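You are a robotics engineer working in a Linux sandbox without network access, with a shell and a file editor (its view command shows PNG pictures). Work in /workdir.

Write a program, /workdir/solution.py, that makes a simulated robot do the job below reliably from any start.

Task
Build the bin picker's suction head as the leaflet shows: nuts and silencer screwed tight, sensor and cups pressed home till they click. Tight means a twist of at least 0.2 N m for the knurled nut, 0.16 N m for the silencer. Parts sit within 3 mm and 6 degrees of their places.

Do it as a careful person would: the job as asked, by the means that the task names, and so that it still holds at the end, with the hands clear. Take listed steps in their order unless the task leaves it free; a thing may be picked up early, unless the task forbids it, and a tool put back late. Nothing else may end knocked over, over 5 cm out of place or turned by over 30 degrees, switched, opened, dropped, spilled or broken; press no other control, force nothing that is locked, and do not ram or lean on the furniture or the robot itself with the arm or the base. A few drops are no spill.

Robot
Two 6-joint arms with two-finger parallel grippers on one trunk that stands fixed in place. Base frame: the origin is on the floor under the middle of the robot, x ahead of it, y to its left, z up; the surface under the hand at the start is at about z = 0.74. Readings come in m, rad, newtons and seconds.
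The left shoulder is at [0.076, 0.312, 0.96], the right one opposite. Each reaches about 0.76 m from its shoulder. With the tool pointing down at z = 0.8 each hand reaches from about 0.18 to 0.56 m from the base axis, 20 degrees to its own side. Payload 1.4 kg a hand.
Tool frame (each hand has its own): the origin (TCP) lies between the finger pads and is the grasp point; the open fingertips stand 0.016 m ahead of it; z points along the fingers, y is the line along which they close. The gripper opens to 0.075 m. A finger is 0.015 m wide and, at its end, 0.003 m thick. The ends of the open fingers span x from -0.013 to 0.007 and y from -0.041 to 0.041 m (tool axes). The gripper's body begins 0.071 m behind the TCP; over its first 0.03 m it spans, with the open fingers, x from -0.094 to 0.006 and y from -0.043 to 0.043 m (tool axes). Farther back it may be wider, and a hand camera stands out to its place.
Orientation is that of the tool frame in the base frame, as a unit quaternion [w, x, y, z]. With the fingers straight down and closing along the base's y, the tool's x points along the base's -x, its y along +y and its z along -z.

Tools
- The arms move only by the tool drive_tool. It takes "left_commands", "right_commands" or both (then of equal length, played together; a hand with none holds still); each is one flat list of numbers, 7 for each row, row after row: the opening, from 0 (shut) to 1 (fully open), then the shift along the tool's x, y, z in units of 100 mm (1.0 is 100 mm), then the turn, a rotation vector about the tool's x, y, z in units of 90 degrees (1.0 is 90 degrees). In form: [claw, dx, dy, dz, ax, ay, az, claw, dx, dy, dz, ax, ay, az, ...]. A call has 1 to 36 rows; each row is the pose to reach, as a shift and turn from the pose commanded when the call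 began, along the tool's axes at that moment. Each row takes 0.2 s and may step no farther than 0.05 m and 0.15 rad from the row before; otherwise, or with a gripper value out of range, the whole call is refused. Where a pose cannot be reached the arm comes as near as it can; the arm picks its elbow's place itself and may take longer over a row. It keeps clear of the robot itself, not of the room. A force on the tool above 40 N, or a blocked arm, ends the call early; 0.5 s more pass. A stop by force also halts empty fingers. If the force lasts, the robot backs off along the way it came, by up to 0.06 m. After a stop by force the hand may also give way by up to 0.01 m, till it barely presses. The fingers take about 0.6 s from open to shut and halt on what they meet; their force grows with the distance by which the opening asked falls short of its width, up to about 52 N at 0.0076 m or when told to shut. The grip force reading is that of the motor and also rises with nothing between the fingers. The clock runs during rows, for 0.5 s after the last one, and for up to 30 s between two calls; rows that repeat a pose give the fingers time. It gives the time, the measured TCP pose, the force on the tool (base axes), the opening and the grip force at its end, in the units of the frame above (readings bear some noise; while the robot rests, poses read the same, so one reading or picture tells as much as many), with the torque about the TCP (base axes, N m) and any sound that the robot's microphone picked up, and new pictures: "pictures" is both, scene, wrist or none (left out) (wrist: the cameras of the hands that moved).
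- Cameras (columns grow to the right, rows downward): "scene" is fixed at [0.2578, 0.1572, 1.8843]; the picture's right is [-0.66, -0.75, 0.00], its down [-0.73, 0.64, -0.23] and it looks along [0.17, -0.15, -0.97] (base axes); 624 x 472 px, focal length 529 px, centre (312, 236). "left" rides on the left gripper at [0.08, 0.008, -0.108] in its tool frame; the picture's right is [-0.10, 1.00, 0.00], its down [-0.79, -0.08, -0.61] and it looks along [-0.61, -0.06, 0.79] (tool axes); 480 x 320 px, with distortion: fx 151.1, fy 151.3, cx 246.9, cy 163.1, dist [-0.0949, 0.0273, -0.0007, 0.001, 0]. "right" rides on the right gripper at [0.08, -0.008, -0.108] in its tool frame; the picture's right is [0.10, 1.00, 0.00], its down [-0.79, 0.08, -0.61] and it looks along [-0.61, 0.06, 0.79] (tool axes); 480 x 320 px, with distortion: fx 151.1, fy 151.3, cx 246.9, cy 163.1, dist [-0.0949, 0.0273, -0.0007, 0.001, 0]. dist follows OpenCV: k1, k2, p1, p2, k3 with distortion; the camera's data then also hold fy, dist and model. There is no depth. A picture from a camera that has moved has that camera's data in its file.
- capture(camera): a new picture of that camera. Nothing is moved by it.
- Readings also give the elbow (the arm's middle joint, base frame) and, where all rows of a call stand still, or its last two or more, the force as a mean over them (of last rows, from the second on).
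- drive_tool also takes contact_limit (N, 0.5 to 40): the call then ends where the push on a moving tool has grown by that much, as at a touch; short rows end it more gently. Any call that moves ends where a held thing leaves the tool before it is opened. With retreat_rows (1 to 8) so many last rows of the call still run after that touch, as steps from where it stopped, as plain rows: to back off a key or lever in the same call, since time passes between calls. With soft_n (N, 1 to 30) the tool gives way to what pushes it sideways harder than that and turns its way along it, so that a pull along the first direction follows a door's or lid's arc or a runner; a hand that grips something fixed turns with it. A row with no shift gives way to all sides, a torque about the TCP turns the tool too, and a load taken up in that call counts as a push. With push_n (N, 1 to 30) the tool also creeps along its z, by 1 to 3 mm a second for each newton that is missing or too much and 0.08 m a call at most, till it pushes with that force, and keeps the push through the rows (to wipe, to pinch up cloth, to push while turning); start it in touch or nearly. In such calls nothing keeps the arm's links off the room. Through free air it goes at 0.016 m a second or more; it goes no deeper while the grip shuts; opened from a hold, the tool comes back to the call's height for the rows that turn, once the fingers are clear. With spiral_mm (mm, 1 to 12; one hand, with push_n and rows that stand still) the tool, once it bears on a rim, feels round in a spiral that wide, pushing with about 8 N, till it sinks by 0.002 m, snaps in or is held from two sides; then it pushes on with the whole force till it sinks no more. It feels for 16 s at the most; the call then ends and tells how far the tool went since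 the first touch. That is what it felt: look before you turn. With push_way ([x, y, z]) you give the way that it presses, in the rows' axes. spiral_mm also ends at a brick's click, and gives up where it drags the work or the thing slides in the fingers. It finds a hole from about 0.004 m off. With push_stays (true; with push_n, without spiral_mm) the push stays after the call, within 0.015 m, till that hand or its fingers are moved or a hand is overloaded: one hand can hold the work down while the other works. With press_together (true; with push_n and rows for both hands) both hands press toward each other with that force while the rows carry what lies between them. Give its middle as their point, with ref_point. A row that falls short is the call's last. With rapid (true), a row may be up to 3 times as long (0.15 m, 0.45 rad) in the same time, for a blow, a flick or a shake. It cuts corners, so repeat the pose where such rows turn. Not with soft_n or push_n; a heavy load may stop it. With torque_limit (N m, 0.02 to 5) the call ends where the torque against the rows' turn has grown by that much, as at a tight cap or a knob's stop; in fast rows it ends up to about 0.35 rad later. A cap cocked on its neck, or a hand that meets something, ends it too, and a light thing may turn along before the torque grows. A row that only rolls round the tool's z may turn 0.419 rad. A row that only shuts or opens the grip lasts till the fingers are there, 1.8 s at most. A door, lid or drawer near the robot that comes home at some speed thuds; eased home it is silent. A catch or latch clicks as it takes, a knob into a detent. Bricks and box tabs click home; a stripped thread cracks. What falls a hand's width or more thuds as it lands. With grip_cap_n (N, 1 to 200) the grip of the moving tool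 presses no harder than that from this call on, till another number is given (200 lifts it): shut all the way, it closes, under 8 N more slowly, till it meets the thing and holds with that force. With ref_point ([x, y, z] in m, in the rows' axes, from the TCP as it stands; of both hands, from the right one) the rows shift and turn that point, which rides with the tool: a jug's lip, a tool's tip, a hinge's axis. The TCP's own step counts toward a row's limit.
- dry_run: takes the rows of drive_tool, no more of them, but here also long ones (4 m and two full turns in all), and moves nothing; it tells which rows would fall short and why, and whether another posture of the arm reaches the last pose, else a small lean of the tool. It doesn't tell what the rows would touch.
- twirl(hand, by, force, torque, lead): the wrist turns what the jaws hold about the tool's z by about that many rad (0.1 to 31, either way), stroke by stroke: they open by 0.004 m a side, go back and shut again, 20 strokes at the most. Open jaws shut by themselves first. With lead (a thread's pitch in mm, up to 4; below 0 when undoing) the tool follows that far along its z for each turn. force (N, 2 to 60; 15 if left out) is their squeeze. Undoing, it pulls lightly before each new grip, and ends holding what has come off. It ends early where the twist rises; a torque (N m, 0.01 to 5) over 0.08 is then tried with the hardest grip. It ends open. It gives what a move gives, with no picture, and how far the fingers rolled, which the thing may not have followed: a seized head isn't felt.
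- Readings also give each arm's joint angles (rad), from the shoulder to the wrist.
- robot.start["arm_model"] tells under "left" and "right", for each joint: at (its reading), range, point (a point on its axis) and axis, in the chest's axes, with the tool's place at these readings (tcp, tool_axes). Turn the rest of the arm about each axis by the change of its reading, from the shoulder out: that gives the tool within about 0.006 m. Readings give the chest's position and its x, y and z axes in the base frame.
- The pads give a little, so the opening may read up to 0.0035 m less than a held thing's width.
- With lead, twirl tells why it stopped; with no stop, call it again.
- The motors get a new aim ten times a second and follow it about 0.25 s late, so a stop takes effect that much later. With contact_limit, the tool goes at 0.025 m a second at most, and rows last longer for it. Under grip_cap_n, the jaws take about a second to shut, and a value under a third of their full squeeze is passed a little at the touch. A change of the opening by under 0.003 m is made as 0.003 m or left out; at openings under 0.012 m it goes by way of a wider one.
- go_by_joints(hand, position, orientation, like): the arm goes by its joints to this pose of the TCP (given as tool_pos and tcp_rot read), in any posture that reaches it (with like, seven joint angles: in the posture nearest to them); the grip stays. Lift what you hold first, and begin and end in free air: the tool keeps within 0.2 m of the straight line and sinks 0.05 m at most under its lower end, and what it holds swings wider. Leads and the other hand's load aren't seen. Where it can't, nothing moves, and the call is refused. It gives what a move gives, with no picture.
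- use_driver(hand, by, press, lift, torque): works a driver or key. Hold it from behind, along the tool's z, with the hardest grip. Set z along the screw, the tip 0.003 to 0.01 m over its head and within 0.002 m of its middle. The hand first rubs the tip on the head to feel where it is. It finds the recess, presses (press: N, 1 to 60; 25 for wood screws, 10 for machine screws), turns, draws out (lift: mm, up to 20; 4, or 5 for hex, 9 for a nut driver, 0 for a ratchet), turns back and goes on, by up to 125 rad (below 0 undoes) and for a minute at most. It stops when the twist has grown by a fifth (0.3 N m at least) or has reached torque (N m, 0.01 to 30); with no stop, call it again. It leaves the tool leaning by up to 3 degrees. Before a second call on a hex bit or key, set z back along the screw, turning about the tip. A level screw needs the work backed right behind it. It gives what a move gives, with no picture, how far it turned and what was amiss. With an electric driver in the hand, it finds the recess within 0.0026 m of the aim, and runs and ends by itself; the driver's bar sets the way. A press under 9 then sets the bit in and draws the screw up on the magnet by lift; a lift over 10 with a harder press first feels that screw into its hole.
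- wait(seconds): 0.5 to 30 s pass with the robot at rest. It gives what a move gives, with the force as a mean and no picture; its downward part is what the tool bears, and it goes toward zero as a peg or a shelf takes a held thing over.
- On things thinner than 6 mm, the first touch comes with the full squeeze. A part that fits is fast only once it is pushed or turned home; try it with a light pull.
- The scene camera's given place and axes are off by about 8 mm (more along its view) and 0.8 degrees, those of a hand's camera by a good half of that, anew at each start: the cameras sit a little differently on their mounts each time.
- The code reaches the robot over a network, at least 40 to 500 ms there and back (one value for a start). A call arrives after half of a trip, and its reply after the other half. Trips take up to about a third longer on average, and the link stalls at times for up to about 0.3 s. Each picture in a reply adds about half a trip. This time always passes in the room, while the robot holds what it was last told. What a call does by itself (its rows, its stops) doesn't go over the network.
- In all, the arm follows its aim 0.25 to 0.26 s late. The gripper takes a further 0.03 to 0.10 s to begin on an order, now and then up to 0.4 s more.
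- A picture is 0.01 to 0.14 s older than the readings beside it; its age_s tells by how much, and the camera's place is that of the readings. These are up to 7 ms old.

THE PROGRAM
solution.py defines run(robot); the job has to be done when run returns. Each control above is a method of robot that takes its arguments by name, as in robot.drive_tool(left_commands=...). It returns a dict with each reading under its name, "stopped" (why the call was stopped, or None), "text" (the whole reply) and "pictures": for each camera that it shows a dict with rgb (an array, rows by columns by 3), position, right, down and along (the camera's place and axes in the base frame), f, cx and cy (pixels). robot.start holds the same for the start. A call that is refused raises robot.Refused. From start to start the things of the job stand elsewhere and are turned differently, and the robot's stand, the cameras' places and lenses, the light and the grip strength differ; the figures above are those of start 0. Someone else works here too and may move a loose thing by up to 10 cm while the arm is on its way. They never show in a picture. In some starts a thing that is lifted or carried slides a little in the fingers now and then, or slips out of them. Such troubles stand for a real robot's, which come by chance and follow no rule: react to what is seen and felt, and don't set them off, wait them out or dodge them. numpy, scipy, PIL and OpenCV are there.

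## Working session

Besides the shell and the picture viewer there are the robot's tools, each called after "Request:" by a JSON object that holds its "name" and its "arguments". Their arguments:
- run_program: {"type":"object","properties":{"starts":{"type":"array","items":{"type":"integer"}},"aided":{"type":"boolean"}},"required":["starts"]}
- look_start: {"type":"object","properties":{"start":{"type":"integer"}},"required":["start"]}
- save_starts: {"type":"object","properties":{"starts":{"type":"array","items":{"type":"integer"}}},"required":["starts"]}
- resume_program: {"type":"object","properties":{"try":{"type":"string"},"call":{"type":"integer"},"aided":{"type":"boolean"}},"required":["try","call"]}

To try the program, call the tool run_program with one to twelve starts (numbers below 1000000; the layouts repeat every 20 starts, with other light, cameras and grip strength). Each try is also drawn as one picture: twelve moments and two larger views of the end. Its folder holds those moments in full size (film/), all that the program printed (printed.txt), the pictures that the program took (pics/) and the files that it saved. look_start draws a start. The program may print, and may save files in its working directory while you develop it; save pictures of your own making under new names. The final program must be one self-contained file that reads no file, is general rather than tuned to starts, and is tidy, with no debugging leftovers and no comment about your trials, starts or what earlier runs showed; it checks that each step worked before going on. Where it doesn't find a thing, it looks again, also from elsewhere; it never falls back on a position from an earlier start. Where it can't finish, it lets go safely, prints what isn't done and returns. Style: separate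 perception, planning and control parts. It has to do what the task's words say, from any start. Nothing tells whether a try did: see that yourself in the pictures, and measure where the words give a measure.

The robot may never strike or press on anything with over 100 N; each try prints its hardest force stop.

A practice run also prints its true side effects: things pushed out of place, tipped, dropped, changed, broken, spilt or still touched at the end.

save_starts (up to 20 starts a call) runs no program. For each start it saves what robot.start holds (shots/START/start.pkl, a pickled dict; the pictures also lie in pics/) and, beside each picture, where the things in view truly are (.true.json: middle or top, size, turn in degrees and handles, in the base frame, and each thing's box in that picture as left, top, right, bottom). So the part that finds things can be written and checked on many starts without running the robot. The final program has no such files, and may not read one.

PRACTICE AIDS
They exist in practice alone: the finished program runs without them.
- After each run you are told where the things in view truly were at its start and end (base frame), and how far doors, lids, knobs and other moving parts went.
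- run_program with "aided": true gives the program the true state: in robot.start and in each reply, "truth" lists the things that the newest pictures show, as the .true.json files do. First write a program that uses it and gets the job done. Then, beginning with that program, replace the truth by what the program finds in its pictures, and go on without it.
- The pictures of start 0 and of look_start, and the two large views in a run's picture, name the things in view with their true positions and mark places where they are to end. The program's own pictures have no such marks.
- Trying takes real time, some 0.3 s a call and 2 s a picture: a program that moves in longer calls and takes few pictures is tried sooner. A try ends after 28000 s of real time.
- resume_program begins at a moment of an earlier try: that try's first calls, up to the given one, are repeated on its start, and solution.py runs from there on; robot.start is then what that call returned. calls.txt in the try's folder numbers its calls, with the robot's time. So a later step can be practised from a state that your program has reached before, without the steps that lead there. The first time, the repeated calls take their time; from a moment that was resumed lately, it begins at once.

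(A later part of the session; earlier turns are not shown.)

```bash
cd /workdir && wc -l src/* && cat src/g_job.py
```

```text
  102 src/a_geometry.py
  219 src/b_models.py
  264 src/c_tracking.py
  135 src/d_bench.py
  238 src/e_planning.py
  120 src/f_control.py
  401 src/g_job.py
 1479 total
# ======================================================================================
# The job
# ======================================================================================

class Part:
    """How a kind of thing is held and fitted.

    The jaws pinch it at a height over its foot, where it has a width, with a squeeze. Its foot meets the
    hole or pin at the height mouth on the manifold, is led in by depth and ends at the height seat.
    """

    def __init__(self, pinch, width, squeeze, weight, mouth, depth, seat, finish, twist=0.0):
        self.pinch, self.width, self.squeeze, self.weight = pinch, width, squeeze, weight
        self.mouth, self.depth, self.seat, self.finish, self.twist = mouth, depth, seat, finish, twist


PARTS = {
    'nozzle': Part(36, 13, 25, 0.3, PORT_TOP, 6, DECK - 16, 'drop'),
    'filter': Part(24, 18, 25, 0.0, DECK, 5, DECK - 16, 'drop'),
    'gasket': Part(-1, 19, 200, 0.5, STUD_TOP, 19, DECK, 'drop'),
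    'plate': Part(22.5, 49, 200, 2.5, STUD_TOP, 26, DECK + 4, 'drop'),
    'nut': Part(13, 28, 25, 0.2, STUD_TOP, 2.5, DECK + 20, 'screw', 0.2),
    'silencer': Part(31, 32, 25, 0.2, PORT_TOP, 1.5, DECK, 'screw', 0.16),
    'sensor': Part(40, 18, 200, 0.3, DECK, 5, DECK - 16, 'press'),
    'small cup': Part(32, 27, 25, 0.0, DECK + 34, 2.5, DECK + 24, 'press'),
    'large cup': Part(32, 36, 25, 0.0, DECK + 34, 2.5, DECK + 24, 'press'),
}
LEAFLET = [('nozzle', PORT), *[('filter', y) for y in POCKETS[::-1]], ('gasket', 0), ('plate', 0),
           *[('nut', y) for y in STUDS[::-1]], ('silencer', PORT), ('sensor', SOCKET),
           ('small cup', -20), ('small cup', 20), ('large cup', -60), ('large cup', 60)]
# Where a thing is tried in turn, along the hand's heading and across it, from where its hole should be.
PECKS = ((0, 0), (0, 0), (1.3, 0), (-1.3, 0), (2.6, 0), (-2.6, 0), (0.6, 1.1), (-0.6, -1.1), (-0.6, 1.1), (0.6, -1.1),
         (3.9, 0), (-3.9, 0), (2, 1.1), (-2, -1.1), (-2, 1.1), (2, -1.1))
# Places to look from with the left hand (the right one mirrors them): x, y, heading and lean in degrees.
STATIONS = ((435, 100, -20, 18), (450, 320, 0, 18))
MORE_STATIONS = ((560, 340, -70, 20), (545, 160, -25, 30), (340, 140, -20, 0), (400, 440, 20, 15))


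class Way:
    """A plan for one hand to move a thing: its cost, the grasp, and the lean and headings at the far end."""

    def __init__(self, hand, cost, grasp, lean=None, headings=None):
        self.hand, self.cost, self.grasp, self.lean, self.headings = hand, cost, grasp, lean, headings

    @property
    def heading(self):
        return None if self.headings is None else np.mean(self.headings)


class Job:
    EASY = 9.0      # the cost up to which a plan is taken without weighing others

    def __init__(self, robot):
        self.robot = robot
        self.hands = [Hand(robot, 'left'), Hand(robot, 'right')]
        self.bench = Bench()
        self.to_do = list(LEAFLET)

    def on_manifold(self, y, z):
        return self.bench.one('manifold').T @ pose((0, y, z))

    def other_hand(self, hand):
        return self.hands[hand is self.hands[0]]

    # ---- moving ----------------------------------------------------------------------

    def station(self, hand, x, y, heading, lean):
        side = np.sign(hand.arm.base[1])
        return within_reach(hand.arm, pose((x, side * y, TABLE + 210), tool_axes(side * heading * DEG, lean * DEG)))

    def park(self, hand):
        goal = self.station(hand, 340, 420, 10, 15)
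        if norm(hand.true[:3, 3] - goal[:3, 3]) > 50:
            self.move(hand, goal, picture=False)

    def move(self, hand, goal, opening=None, picture=True):
        """Up, over the things and down to the goal."""
        points = hand_points(opening or hand.width, hand.load, hand.grip)
        start = shifted(hand.true, UP * 16) if hand.true[2, 3] < TABLE + 150 else hand.true
        way = route(hand.arm, start, goal, points, self.bench.others(hand.load))
        legs = [Leg(start, step=8)] + [Leg(T, opening=opening) for T in way[:-1]] + [Leg(goal, opening=opening, step=20, rest=1)]
        hand.travel(legs, picture)

    def go(self, hand, goal, opening=None):
        self.park(self.other_hand(hand))
        self.move(hand, goal, opening)

    def settle(self, hand, goal, look, within, tries):
        """Moves to the goal (a function, as looks refine it) till the camera shows the hand there."""
        for _ in range(tries):
            hand.follow([Leg(goal(), step=6, rest=1)], picture=True)
            look()
            off = difference(hand.true, goal())
            if norm(off[:2]) < within[0] and abs(off[2]) < within[1] and norm(off[3:]) < 1.2 * DEG:
                return

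    # ---- looking ---------------------------------------------------------------------

    def survey(self):
        """Calibrates both hand cameras and maps the bench."""
        views, pictures = {}, {}
        for hand in self.hands:
            self.move(hand, self.station(hand, 340, 420, 10, 15), Hand.FULL)
            hand.gain = table_gain([hand.view((0,) * 6)])
            pictures[hand] = [hand.picture]
            hand.mount = fit_mount(pictures[hand], hand.mount, hand.width, hand.gain)
        for stations in (STATIONS, MORE_STATIONS):
            for hand in self.hands:
                for station in stations:
                    self.go(hand, self.station(hand, *station))
                    views[hand.view((8, 8, 8, 0.05, 0.05, 0.05))] = hand
                    pictures[hand].append(hand.picture)
                hand.mount = fit_mount(pictures[hand], hand.mount, hand.width, hand.gain)
            placed = self.bench.survey(list(views))
            if all(self.bench.all(kind) for kind in FIXTURES):
                break
        else:
            raise Trouble('the manifold, the rack and the tray are not all to be seen')
        for view in placed:
            views[view].seen_at(view)
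        self.search()

    def search(self, place=None):
        """Looks from one station after another, first over the place, till nothing is missing."""
        stations = [(hand, self.station(hand, *station)) for station in (*MORE_STATIONS[:1], *STATIONS, *MORE_STATIONS[1:])
                    for hand in self.hands]
        if place is not None:
            hand = min(self.hands, key=lambda hand: norm(hand.arm.base - place))
            heading = hand.arm.bearing(place)
            over = pose(np.r_[place[:2], TABLE + 170] - rot(UP * heading)[:, 0] * 40, tool_axes(heading, 20 * DEG))
            stations = [(hand, within_reach(hand.arm, over))] + sorted(stations, key=lambda pair: norm(pair[1][:3, 3] - place))
        views = []
        for hand, T in stations:
            if not self.bench.missing():
                return
            self.go(hand, T, Hand.FULL)
            if self.bench.look(hand):
                views = views[-2:] + [self.bench.last_view]
                self.bench.seek(views)
        if self.bench.missing():
            raise Trouble(f"the {' and the '.join(self.bench.missing())} cannot be found")

    def lose(self, thing, why):
        self.bench.things.remove(thing)
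        raise Lost(f'the {thing.kind} {why}', thing.place)

    def sight(self, hand, thing, doubt):
        """Locates a standing thing afresh. Returns how well it showed."""
        floor = thing.place[2]
        shown = self.bench.look(hand, {thing: (doubt, doubt, 0.8, 0, 0, 0.006 * doubt * thing.long)}).get(thing, 0)
        thing.T = shifted(thing.T, UP * (floor - thing.place[2]))
        return shown

    def look_with_load(self, hand):
        self.bench.look(hand)
        if hand.load.long:
            grip, shown = self.bench.inspect_load(hand, (2, 0.3, 2, 0.02, 0.04, 0.02))
        else:
            grip, shown = self.bench.inspect_load(hand, (0.2, 0.2, 1.5, 0, 0.005, 0))
        if shown < 0.6:
            slid, shown_slid = self.bench.inspect_load(hand, (3, 0.5, 6, 0.02, 0.15, 0.02), (12, 8, 5, 3, 2, 1.5))
            if shown_slid > shown + 0.2:
                grip, shown = slid, shown_slid
        if shown > 0.4:
            hand.grip = grip
            hand.put(hand.true)
        return shown

    # ---- choosing a way --------------------------------------------------------------

    def plan_way(self, hand, thing, foot, screwed=False):
        part, obstacles = PARTS[thing.kind], self.bench.others(thing)
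        if thing.long:
            obstacles = [other for other in obstacles if other.kind != 'filter']
            return Way(hand, *plan_long_transfer(hand.arm, thing, foot, UP * part.pinch, part.width + 16, obstacles))
        source, target = thing.place + UP * part.pinch, foot[:3, 3] + UP * part.pinch
        if screwed:
            return Way(hand, *plan_screwing(hand.arm, source, target, part.width + 13, obstacles))
        return Way(hand, *plan_transfer(hand.arm, source, target, (part.width + 13, part.width + 8), obstacles))

    def best_way(self, thing, foot, screwed=False):
        return min((self.plan_way(hand, thing, foot, screwed) for hand in self.hands), key=lambda way: way.cost)

    def free_spot(self, thing):
        """A clear place on the table that both hands reach."""
        def cost(spot):
            crowding = sum(max(90 - span_to(other, spot), 0) for other in self.bench.others(thing))
            return norm(spot[:2] - (400, 0)) + 4 * crowding
        return pose(min((np.array([x, y, TABLE]) for x in range(340, 470, 15) for y in range(-150, 151, 15)), key=cost))

    # ---- taking and leaving ----------------------------------------------------------

    def pick(self, way, thing):
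        hand, part = way.hand, PARTS[thing.kind]
        relative = inverse(thing.T) @ way.grasp
        self.go(hand, shifted(way.grasp, UP * 30), part.width + (16 if thing.long else 13))
        if (thing.long or self.sight(hand, thing, 1.2) < 0.5) and self.sight(hand, thing, 4) < 0.3:
            self.lose(thing, 'is not where it was')
        self.settle(hand, lambda: thing.T @ relative, lambda: self.sight(hand, thing, 0.6), (1.7, 1.8), 4)
        hand.follow([Leg(opening=0, rest=3)], picture=True, grip_cap_n=part.squeeze)
        self.sight(hand, thing, 2 if thing.long else 0.5)
        if abs(hand.width - part.width + 1.2) > 3:
            raise Trouble(f'the jaws closed to {hand.width:.0f} mm on the {thing.kind}')
        grip = inverse(hand.true) @ thing.T
        pinch = carry(grip, (0, 0, part.pinch))
        hand.hold(thing, twisted(grip, np.r_[0, -pinch[1], 0, np.cross(grip[:3, 2], grip[:3, 2] * [1, 0, 1])], pinch), part.weight)
        thing.rest = thing.T

    def holding_at(self, hand, foot, heading=None):
        """The tool's pose that puts the load's foot at a pose; a round load may be turned to the heading."""
        T = foot @ inverse(hand.grip)
        return T if heading is None else turned(T, wrap(heading - yaw_of(T)), foot[:3, 3])

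    def release(self, hand, room):
        """Eases off, opens the jaws and lifts the hand clear."""
        hand.let_go()
        hand.follow([Leg(hand.true, step=15, rest=1), Leg(opening=hand.width + room, rest=2),
                     Leg(shifted(hand.true, UP * 28), step=10, rest=1)], picture=True)

    def set_down(self, hand, foot, heading):
        thing = hand.load
        self.go(hand, self.holding_at(hand, shifted(foot, UP * 15), heading))
        self.look_with_load(hand)
        hand.follow([Leg(self.holding_at(hand, shifted(foot, -UP * 2), heading), step=3, rest=1)])
        thing.T = foot
        self.release(hand, 16 if thing.long else 20)
        if self.sight(hand, thing, 4) < 0.3:
            self.lose(thing, 'does not stand where it was set down')

    def fetch(self, thing, foot, screwed):
        """Takes the thing with a hand that can bring it to the foot; the other hand may first move it nearer."""
        way = self.best_way(thing, foot, screwed)
        if way.cost > self.EASY and not thing.long:
            spot = self.free_spot(thing)
            first, start = self.best_way(thing, spot), thing.T
            thing.T = spot
            second, thing.T = self.best_way(thing, foot, screwed), start
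            if max(first.cost, second.cost) < way.cost - 3:
                self.pick(first, thing)
                self.set_down(first.hand, spot, first.heading)
                way = self.best_way(thing, foot, screwed)
        if way.cost == np.inf:
            raise Trouble(f'the {thing.kind} is out of reach')
        self.pick(way, thing)
        return way

    # ---- fitting ---------------------------------------------------------------------

    def enter(self, hand, mouth, heading, wanted):
        """Brings the load's foot depth below the mouth (a pose) of its hole or pin, pecking till it finds it."""
        def at(height):
            return self.holding_at(hand, shifted(mouth, UP * height + aside), heading)

        def sunk():
            self.look_with_load(hand)
            return mouth[2, 3] - hand.load.place[2]

        aside, push = np.zeros(3), -UP * (2 if hand.load.long else 2.5)
        self.go(hand, at(20))
        self.look_with_load(hand)
        for along, across in PECKS:
            aside = rot(UP * yaw_of(hand.true)) @ (along, across, 0)
            self.settle(hand, lambda: at(6), lambda: self.look_with_load(hand), (1.3, 4), 2)
            hand.follow([Leg(at(-1), step=2.5), Leg(at(-2), push, step=4, rest=1)], picture=True)
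            reached, depth = sunk(), min(wanted, 10)
            if min(1.2, depth / 2) < reached < depth - 1:
                hand.follow([Leg(at(-depth), push, step=4, rest=1)], picture=True)
                reached = sunk()
            if reached > min(depth - 1, 7):
                return
            hand.follow([Leg(shifted(hand.true, UP * 14), step=6)])
        raise Trouble(f'the {hand.load.kind} does not go in')

    def lower(self, hand, mouth, depth):
        """Lowers a long load along its pins, no farther than leaves the fingers room to open."""
        def at(depth):
            return self.holding_at(hand, shifted(mouth, -UP * depth))

        points, others = np.r_[gripper_points(hand.width), gripper_points(hand.width + 14)], self.bench.others(hand.load)
        while gaps(carry(at(depth), points), near(others, mouth[:3, 3], 100)).min() < 3.5:
            depth -= 0.5
        self.settle(hand, lambda: at(depth), lambda: self.look_with_load(hand), (4, 1.8), 3)

    def press_home(self, hand, seat, heading):
        clicks = hand.clicks
        for force in (3, 12, 17, 21, 24, 27):
            hand.follow([Leg(self.holding_at(hand, seat, heading), -UP * force, step=8, rest=2)])
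            if hand.clicks > clicks:
                return
        raise Trouble(f'the {hand.load.kind} does not click home')

    def screw_down(self, way, seat):
        """Turns the held thing, which stands on its thread, stroke by stroke till it is tight."""
        hand, thing, (first, last) = way.hand, way.hand.load, way.headings
        part, loose = PARTS[thing.kind], {thing: (0, 0, 3, 0, 0, 0)}
        grip = seat[:3, 3] + UP * (part.pinch + 1)

        def turn(start, end, force=None, place=grip):
            return [Leg(T, force, turn=0.149) for T in swing(place, way.lean, start, end)] + [Leg(rest=1)]

        def go_back(heading):
            return [Leg(hand.true), Leg(opening=part.width + 11, rest=1), *turn(yaw_of(hand.true), heading)]

        hand.follow(turn(way.heading, last, -UP * 2.5, np.r_[grip[:2], carry(hand.true, PINCH)[2]]), picture=True)
        self.bench.look(hand)
        hand.let_go()
        thing.T, thing.fitted = pose(np.r_[grip[:2], thing.place[2]]), True
        drags = []
        for stroke in range(45):
            hand.follow(go_back(first), picture=stroke % 4 == 0)
            if stroke % 4 == 0:
                self.bench.look(hand, loose)
            hand.follow([Leg(opening=0, rest=3), *turn(first, last, -UP * 2 * (stroke < 5))], grip_cap_n=35)
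            thing.T = shifted(thing.T, -UP * min(1.25 * (first - last) / (2 * np.pi), thing.place[2] - seat[2, 3]))
            drags.append(hand.moment[2])
            drag = max(np.median(drags), 0) if len(drags) > 2 else 0.05
            if hand.moment[2] < drag + 0.12:
                continue
            heading = way.heading + 20 * DEG
            hand.follow([*go_back(heading), Leg(opening=0, rest=3)], picture=True, grip_cap_n=200)
            self.bench.look(hand, loose)
            twists = []
            for step in range(10):
                hand.follow(turn(heading - step * 4 * DEG, heading - (step + 1) * 4 * DEG))
                twists.append(hand.moment[2] - drag)
                if twists[-1] > part.twist + 0.1:
                    return
            if np.median(twists[-4:]) > part.twist + 0.04:
                return
        raise Trouble(f'the {thing.kind} does not get tight')

    def check_seat(self, hand, thing, seat):
        """Makes sure from the picture that the thing which the hand has just left sits at its seat."""
        doubt = (0.6, 0.6, 3, 0.01, 0.01, 0.005) if thing.long else (0.4, 0.4, 3, 0, 0, 0)
        for rise in (0, 35):
            if rise:
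                hand.follow([Leg(within_reach(hand.arm, shifted(hand.true, UP * rise)), step=20, rest=1)], picture=True)
            thing.T = seat
            if self.bench.look(hand, {thing: doubt}).get(thing, 0) > 0.4 and thing.place[2] < seat[2, 3] + 2:
                thing.T, thing.fitted = pose(np.r_[thing.place[:2], seat[2, 3]], rot(UP * yaw_of(thing.T))), True
                return
        self.lose(thing, 'does not sit in its place')

    def fit_part(self, kind, y):
        part = PARTS[kind]
        seat, mouth = self.on_manifold(y, part.seat), self.on_manifold(y, part.mouth)
        places = sorted(place for other, place in self.to_do if other == kind)
        thing = sorted((thing for thing in self.bench.all(kind) if not thing.fitted), key=lambda thing: thing.place[1])[places.index(y)]
        way = self.fetch(thing, shifted(mouth, -UP * (part.depth + 1)) if part.finish == 'drop' else seat, part.finish == 'screw')
        self.enter(way.hand, mouth, way.heading, part.depth)
        if thing.long:
            self.lower(way.hand, mouth, part.depth)
        if part.finish == 'press':
            self.press_home(way.hand, seat, way.heading)
        if part.finish == 'screw':
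            self.screw_down(way, seat)
        self.release(way.hand, 14 if thing.long else 10)
        self.check_seat(way.hand, thing, seat)

    # ---- the whole -------------------------------------------------------------------

    def recover(self, place=None):
        """Frees the hands and finds again what has gone astray."""
        for hand in self.hands:
            thing = hand.load
            if hand.emptied:
                place = thing.place
                self.bench.things.remove(thing)
                hand.let_go()
            elif thing:
                hand.follow([Leg(shifted(hand.true, UP * 25), step=6)])
                self.set_down(hand, thing.rest if thing.long else self.free_spot(thing), None if thing.long else yaw_of(hand.true))
            elif hand.opening == 0:
                self.release(hand, 12)
        self.search(place)

    def build(self):
        if not self.bench.things:
            self.survey()
        setbacks = 0
        while self.to_do:
            try:
                self.fit_part(*self.to_do[0])
                self.to_do.pop(0)
                setbacks = 0
            except Trouble as trouble:
                print(f'Trying again, as {trouble}.')
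                setbacks += 1
                if setbacks > 3:
                    raise
                self.recover(getattr(trouble, 'place', None))
        for hand in self.hands:
            self.park(hand)


def run(robot):
    job = Job(robot)
    try:
        job.build()
    except (Trouble, robot.Refused) as trouble:
        print(f'Stopped, as {trouble}. Not done: {job.to_do}.')
```

```bash
cd /workdir && cat src/f_control.py src/e_planning.py
```

```text
# ======================================================================================
# Control: one hand, where it truly is, and how it moves
# ======================================================================================

class Leg:
    """A stretch of a move: to a true pose (None stays), pressing with a force, with the jaws at an opening."""

    def __init__(self, goal=None, force=None, opening=None, step=45, turn=0.14, rest=0):
        self.goal, self.force, self.opening = goal, force, opening
        self.step, self.turn, self.rest = step, turn, rest


class Hand:
    FULL = 75.0

    def __init__(self, robot, side):
        self.robot, self.side = robot, side
        self.arm = Arm(robot.start, side)
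        self.drift = self.arm.drift
        self.lag = 0.0                      # of the first joint's link behind its motor
        self.load, self.grip = None, None   # the held thing and its pose in the tool frame
        self.weight, self.held_width, self.clicks = 0.0, 0.0, 0
        self.take(robot.start)
        self.aim, self.opening = self.read, self.width
        self.aim_checks = 0
        self.mount = inverse(self.read) @ picture_pose(self.picture)
        self.gain = 1.0

    def take(self, reply, way=None):
        w, x, y, z = reply[self.side + '_tcp_rot']
        self.read = pose(np.array(reply[self.side + '_tool_pos']) * 1000, Rotation.from_quat([x, y, z, w]).as_matrix())
        if way is not None:
            self.lag = self.lag_after([*way, self.read])
        self.reply, self.picture = reply, reply.get('pictures', {}).get(self.side)
        self.width = reply[self.side + '_width'] * 1000
        self.force = np.array(reply.get(self.side + '_mean force', reply[self.side + '_wrist_force']))
        self.moment = np.array(reply[self.side + '_moment'])
        self.clicks += any(sound in str(reply.get('heard')) for sound in ('snap', 'click'))
        self.put(twisted(self.read, self.drift.offset(self.read, self.lag)))

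    def put(self, true):
        self.true = true
        if self.load:
            self.load.T = true @ self.grip

    def hold(self, thing, grip, weight):
        self.load, self.grip, self.weight, self.held_width = thing, grip, weight, self.width

    def let_go(self):
        self.load, self.weight = None, 0.0

    @property
    def emptied(self):
        return self.load is not None and self.width < self.held_width - 7

    def lag_after(self, readings):
        lag = self.lag
        for step in np.diff([self.arm.azimuth(T) for T in readings]):
            lag = np.clip(lag - step, -Drift.PLAY / 2, Drift.PLAY / 2)
        return lag

    def reading_for(self, goal, way=()):
        """What the motors will read when the hand truly is at the goal."""
        wanted = twisted(goal, difference(self.read, self.true))
        for _ in range(2):
            lag = self.lag_after([self.read, *way, wanted])
            wanted = twisted(wanted, difference(goal, twisted(wanted, self.drift.offset(wanted, lag))))
        return wanted

    def follow(self, legs, picture=False, **options):
        """Runs the legs in one go. Returns the reading that the last leg should end with."""
        aims, openings, way = [self.aim], [self.opening], [self.read]
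        for leg in legs:
            wanted = way[-1] if leg.goal is None else self.reading_for(leg.goal, way[1:])
            point = carry(wanted @ self.grip, (0, 0, 0)) if self.load else carry(wanted, PINCH)
            aim = aims[-1] if leg.goal is None and leg.force is None else self.arm.aim_for(
                wanted, way[-1], UP * self.weight + (0 if leg.force is None else np.array(leg.force)), point)
            rows = between(aims[-1], aim, leg.step, leg.turn) + [aim] * leg.rest
            aims, way = aims + rows, way + [wanted]
            openings += [openings[-1] if leg.opening is None else leg.opening] * len(rows)
        for first in range(1, len(aims), 36):
            rows, last = [], min(first + 36, len(aims))
            for T, opening in zip(aims[first:last], openings[first:last]):
                step = inverse(self.aim) @ T
                rows += [np.clip(opening / self.FULL, 0, 1), *(step[:3, 3] / 100), *(rotvec(step[:3, :3]) / (90 * DEG))]
            reply = self.robot.drive_tool(**{self.side + '_commands': [float(x) for x in rows]},
                                          pictures='wrist' if picture and last == len(aims) else 'none', **options)
            self.aim, self.opening = aims[last - 1], openings[last - 1]
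            self.take(reply, way[:-1])
            short = 'out of reach' in reply['text']
            if short or reply['stopped']:
                self.aim, self.aim_checks = self.read, 0
                self.arm.span -= 4 * short
                raise Trouble(f"the {self.side} arm was stopped: {reply['stopped'] or 'out of reach'}")
            if self.emptied:
                raise Trouble(f'the {self.load.kind} has left the {self.side} hand')
        return way[-1]

    def travel(self, legs, picture=False):
        """Follows legs that end in free air, where the reading shows how well the aim is known."""
        wanted = self.follow(legs, picture)
        self.aim_checks += 1
        self.aim = twisted(self.aim, difference(self.read, wanted) * max(1 / (self.aim_checks + 0.3), 0.25))

    def view(self, doubt):
        """The newest picture, with the gripper and its load as what hides things in it."""
        riders = [(gripper_solids(self.width), inverse(self.mount))]
        if self.load:
            riders.append((self.load.shapes, inverse(self.mount) @ self.grip))
        view = View(self.picture, self.true @ self.mount, doubt, self.true[:3, 3], self.gain, riders)
        view.reading = self.read, self.lag
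        return view

    def seen_at(self, view):
        """Learns from one of its views whose pose has been fitted."""
        true = view.T @ inverse(self.mount)
        self.drift.learn(*view.reading, true)
        self.put(true if view.picture is self.picture else twisted(self.read, self.drift.offset(self.read, self.lag)))


# ======================================================================================
# Planning: what an arm can reach, and with which attitude the hand is clear of the things
# ======================================================================================

class Arm:
    """The arm's kinematics in its working posture (elbow up)."""
    SHOULDER, UPPER, FORE, BEND, WRIST = 20.0, 263.8, 252.2, 0.2402, 74.0
    WRIST_IN_TOOL = np.array([-44.0, 0.0, -166.3])
    STIFFNESS = np.array([75, 72, 70, 13, 10, 10]) * 1000.0     # N mm per rad
    FRICTION = np.array([2.2, 8, 6, 5, 3.5, 2]) / 1000          # rad by which each joint trails its aim

    def __init__(self, start, side):
        self.base = (np.array(start['chest position']) + np.array(start['arm_model'][side]['point'][0]) * [1, 1, 0]) * 1000
        self.drift = Drift(self)
        self.span = 513.0       # the farthest from the shoulder that the knuckle may go

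    def solve(self, T):
        """The joints' axes, a point on each, and the least angle by which they keep off their limits."""
        wrist, finger = carry(T, self.WRIST_IN_TOOL), T[:3, 2]
        out = (wrist - self.base) * [1, 1, 0]
        out /= norm(out)
        side = np.cross(UP, out)
        forward = np.cross(finger, side)
        forward /= norm(forward)
        shoulder = self.base + self.SHOULDER * out
        knuckle = wrist + self.WRIST * np.cross(forward, side)
        r, z = (knuckle - shoulder) @ out, knuckle[2] - shoulder[2]
        cosine = (r * r + z * z - self.UPPER ** 2 - self.FORE ** 2) / (2 * self.UPPER * self.FORE)
        fold = np.arccos(np.clip(cosine, -1, 1))
        lift = np.arctan2(r, z) - np.arctan2(self.FORE * np.sin(fold), self.UPPER + self.FORE * np.cos(fold))
        elbow = shoulder + self.UPPER * (np.sin(lift) * out + np.cos(lift) * UP)
        pitch = np.pi - np.arctan2(forward[2], forward @ out) - lift - fold - self.BEND
        roll = np.arctan2(T[:3, 1] @ forward, -T[:3, 0] @ forward)
        stretch = (self.span - np.hypot(r, z)) / 65
        margin = min(stretch, 2.7 - fold, 1.536 - abs(pitch), 2.06 - abs(roll), 2.05 - lift, 1.5 + lift)
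        return (np.array([UP, side, side, side, forward, finger]),
                np.array([self.base, shoulder, elbow, knuckle, wrist, wrist]), margin)

    def margin(self, T):
        return self.solve(twisted(T, -self.drift.trend(T)))[2]

    def azimuth(self, T):
        x, y, _ = carry(T, self.WRIST_IN_TOOL) - self.base
        return np.arctan2(y, x)

    def bearing(self, place):
        return np.arctan2(place[1] - self.base[1], place[0] - self.base[0])

    def jacobian(self, T):
        axes, points, _ = self.solve(T)
        return np.r_[np.cross(axes, T[:3, 3] - points).T, axes.T]

    def aim_for(self, T, before, force, point):
        """The aim that brings the soft joints from before to T and makes them exert the force at the point."""
        axes, points, _ = self.solve(T)
        motion = np.linalg.lstsq(self.jacobian(T), difference(T, before), rcond=None)[0]
        angles = (self.FRICTION * np.tanh(motion / self.FRICTION)
                  + (np.cross(point - points, force) * axes).sum(1) / self.STIFFNESS)
        for axis, pivot, angle in zip(axes[::-1], points[::-1], angles[::-1]):
            T = twisted(T, np.r_[0, 0, 0, axis * angle], pivot)
        return T


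class Drift:
    """Learns, from the camera, how far the hand truly lies from where the motors read it.

    A Gaussian process: offsets of the joints, the tool and the bench, sag under the arm's weight and the
    first joint's play, plus what nearby poses and recent looks have in common.
    """
    PLAY = 0.0045
    SPREAD = np.r_[[0.02] * 3, [0.035] * 3, [3.0] * 3, [0.03] * 3, [0.015] * 3, 0.001, [4.0] * 3]
    UNIT = np.r_[[1.0] * 3, [0.004] * 3]

    def __init__(self, arm):
        self.arm, self.looks, self.weights, self.causes = arm, [], np.zeros(0), np.zeros(len(self.SPREAD))

    def describe(self, T, lag):
        _, points, _ = self.arm.solve(T)
        J, frame = self.arm.jacobian(T), np.kron(np.eye(2), T[:3, :3])
        lever = np.linalg.norm((carry(T, (-30, 0, -110)) - points[1:4])[:, :2], axis=1) / 400
        features = np.c_[J, frame, J[:, 1:4] * lever, J[:, 0] * lag / self.PLAY * 2, np.eye(6, 3)]
        features = features * self.SPREAD / self.UNIT[:, None]
        return features, np.r_[T[:3, 3], carry(T, (0, 0, -150)), carry(T, (80, 0, 0))], J[:, 0] * lag

    @staticmethod
    def covariance(a, b, looks_apart):
        common = 1.5 ** 2 * np.exp(-0.5 * (norm(a[1] - b[1]) / 150) ** 2)
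        common += 0.8 ** 2 * np.exp(-norm(a[1] - b[1]) / 60 - looks_apart / 3)
        return a[0] @ b[0].T + common * np.eye(6)

    def learn(self, read, lag, true):
        at = self.describe(read, lag)
        self.looks = self.looks[-39:] + [(at, (difference(true, read) - at[2]) / self.UNIT)]
        K = np.block([[self.covariance(a, b, abs(i - j)) for j, (b, _) in enumerate(self.looks)]
                      for i, (a, _) in enumerate(self.looks)])
        self.weights = np.linalg.solve(K + 0.02 * np.eye(len(K)), np.concatenate([seen for _, seen in self.looks]))
        self.causes = np.vstack([at[0] for at, _ in self.looks]).T @ self.weights

    def trend(self, read):
        """The offset, roughly and quickly."""
        return self.describe(read, 0)[0] @ self.causes * self.UNIT

    def offset(self, read, lag):
        at = self.describe(read, lag)
        if not self.looks:
            return at[2]
        k = np.hstack([self.covariance(at, b, len(self.looks) - 1 - j) for j, (b, _) in enumerate(self.looks)])
        return at[2] + k @ self.weights * self.UNIT


def gaps(points, things):
    """How near the points come to the table and to each solid of the things (negative inside)."""
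    found = [points[:, 2].min() - TABLE]
    for thing in things:
        local = carry(inverse(thing.T), points)
        found += [(local @ shape.planes[:, :3].T + shape.planes[:, 3]).max(1).min()
                  for shape in thing.shapes if shape.planes is not None]
    return np.array(found)


def span_to(thing, place):
    """How far the place is from the thing's middle line, seen from above."""
    x, y, _ = carry(inverse(thing.T), place)
    return np.hypot(x, max(abs(y) - HALF_LENGTHS.get(thing.kind, 0), 0))


def near(things, place, radius):
    return [thing for thing in things if span_to(thing, place) < radius]


PINCH = np.array([1.0, 0.0, 11.0])


def pinching(place, heading, lean):
    """The tool's pose with the middle of the fingertips' pads at the place."""
    axes = tool_axes(heading, lean)
    return pose(place - axes @ PINCH, axes)


def swing(place, lean, start, end):
    """The tool's poses on its way round the vertical through the place, from one heading to another."""
    n = max(int(np.ceil(abs(end - start) / 0.135)), 1)
    return [pinching(place, heading, lean) for heading in np.linspace(start, end, n + 1)[1:]]


def awkwardness(arm, T, points, obstacles, rise=30):
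    """A cost for the hand working at T: near the joints' limits or near the obstacles it is high."""
    margin = min(arm.margin(T), arm.margin(shifted(T, UP * rise)))
    if margin < 0.1:
        return np.inf
    gap = gaps(carry(T, points), obstacles)
    return (40 * max(0.45 - margin, 0) ** 2 + 0.1 * np.sum(np.maximum(6 - gap, 0) ** 2)
            + 20 * np.sum(np.maximum(1 - gap, 0)))


def best_heading(arm, place, lean, opening, obstacles):
    """The cost and the tool's pose of the best way to pinch at the place with this lean."""
    points, obstacles, options = gripper_points(opening), near(obstacles, place, 150), []
    for swing in np.arange(-90, 91, 10) * DEG:
        T = pinching(place, arm.bearing(place) + swing, lean)
        options.append((awkwardness(arm, T, points, obstacles) + 1.5 * swing ** 2, T))
    return min(options, key=lambda option: option[0])


def plan_transfer(arm, source, target, openings, obstacles):
    """The cost, the tool's pose for taking a round thing, and the lean and heading for leaving it upright."""
    options = []
    for lean in np.arange(15, 55, 3) * DEG:
        (a, A), (b, B) = (best_heading(arm, place, lean, opening, obstacles)
                          for place, opening in zip((source, target), openings))
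        options.append((a + b + 4 * lean ** 2, A, lean, [yaw_of(B)]))
    return min(options, key=lambda option: option[0])


def plan_strokes(arm, place, lean, opening, obstacles):
    """The cost, and the first and last heading, of clockwise strokes about the vertical through the place."""
    points, obstacles = gripper_points(opening), near(obstacles, place, 150)
    headings = arm.bearing(place) + np.arange(70, -71, -10) * DEG
    costs = [awkwardness(arm, pinching(place, heading, lean), points, obstacles) for heading in headings]
    return min((max(costs[i:i + n + 1]) + 25 / n + 0.02 * abs(i + n / 2 - 7), headings[i], headings[i + n])
               for n in range(3, 11) for i in range(len(headings) - n))


def plan_screwing(arm, source, target, opening, obstacles):
    """The cost, the tool's pose for taking a round thing, and the lean and headings for screwing it down."""
    options = []
    for lean in np.arange(18, 49, 3) * DEG:
        (a, grasp), (b, *headings) = (plan(arm, place, lean, opening, obstacles)
                                      for plan, place in ((best_heading, source), (plan_strokes, target)))
        options.append((a + b + 4 * lean ** 2, grasp, lean, headings))
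    return min(options, key=lambda option: option[0])


def plan_long_transfer(arm, thing, target, spot, opening, obstacles):
    """The cost and the tool's pose for pinching a long thing lengthwise, with the fingertips' corners at a spot on it."""
    options, points = [], gripper_points(opening)
    for lean in np.arange(20, 61, 2.5) * DEG:
        axes = tool_axes(0, lean)
        relative = pose(spot - axes @ (FINGER_FRONT, 0, 16), axes)
        cost = sum(awkwardness(arm, T @ relative, points, near(obstacles, T[:3, 3], 250), 45) for T in (thing.T, target))
        options.append((cost + 2 * lean ** 2, thing.T @ relative))
    return min(options, key=lambda option: option[0])


def within_reach(arm, T, margin=0.2):
    """T, or the nearest pose to it on the way to the shoulder that the arm reaches."""
    back = arm.base - T[:3, 3]
    for step in range(0, 200, 5):
        trial = shifted(T, back * [1, 1, 0] / norm(back[:2]) * step)
        if arm.margin(trial) > margin:
            return trial
    return T


def route(arm, start, goal, points, obstacles, room=18):
    """Poses that lead up from the start, over the obstacles and down to the goal."""
    way = [start] + between(start, goal, 25, 0.2)
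    height = max(start[2, 3], goal[2, 3])
    if norm(difference(goal, start)[:2]) > 60:
        height = max(height, TABLE + 55 - (points @ start[2, :3]).min())
    while height < 1000 and any(
            gaps(carry(shifted(T, UP * (height - T[2, 3])), points), near(obstacles, T[:3, 3], 220)).min() < room for T in way):
        height += 8
    over = [within_reach(arm, shifted(T, UP * (height - T[2, 3]))) for T in [start] + between(start, goal, 90, 0.28)]
    return over + [goal]


def hand_points(opening, load=None, grip=None):
    """Points on the hand and on the underside of its load, in the tool frame."""
    points = gripper_points(opening)
    if load is None:
        return points
    half = HALF_LENGTHS.get(load.kind)
    foot = ([(x, y, 0) for x in (-28, 0, 28) for y in np.linspace(-half, half, 17)] if half
            else np.r_[circle(8)[0] * 15, [(0, 0, 0)]])
    return np.r_[points, carry(grip, foot)]
```

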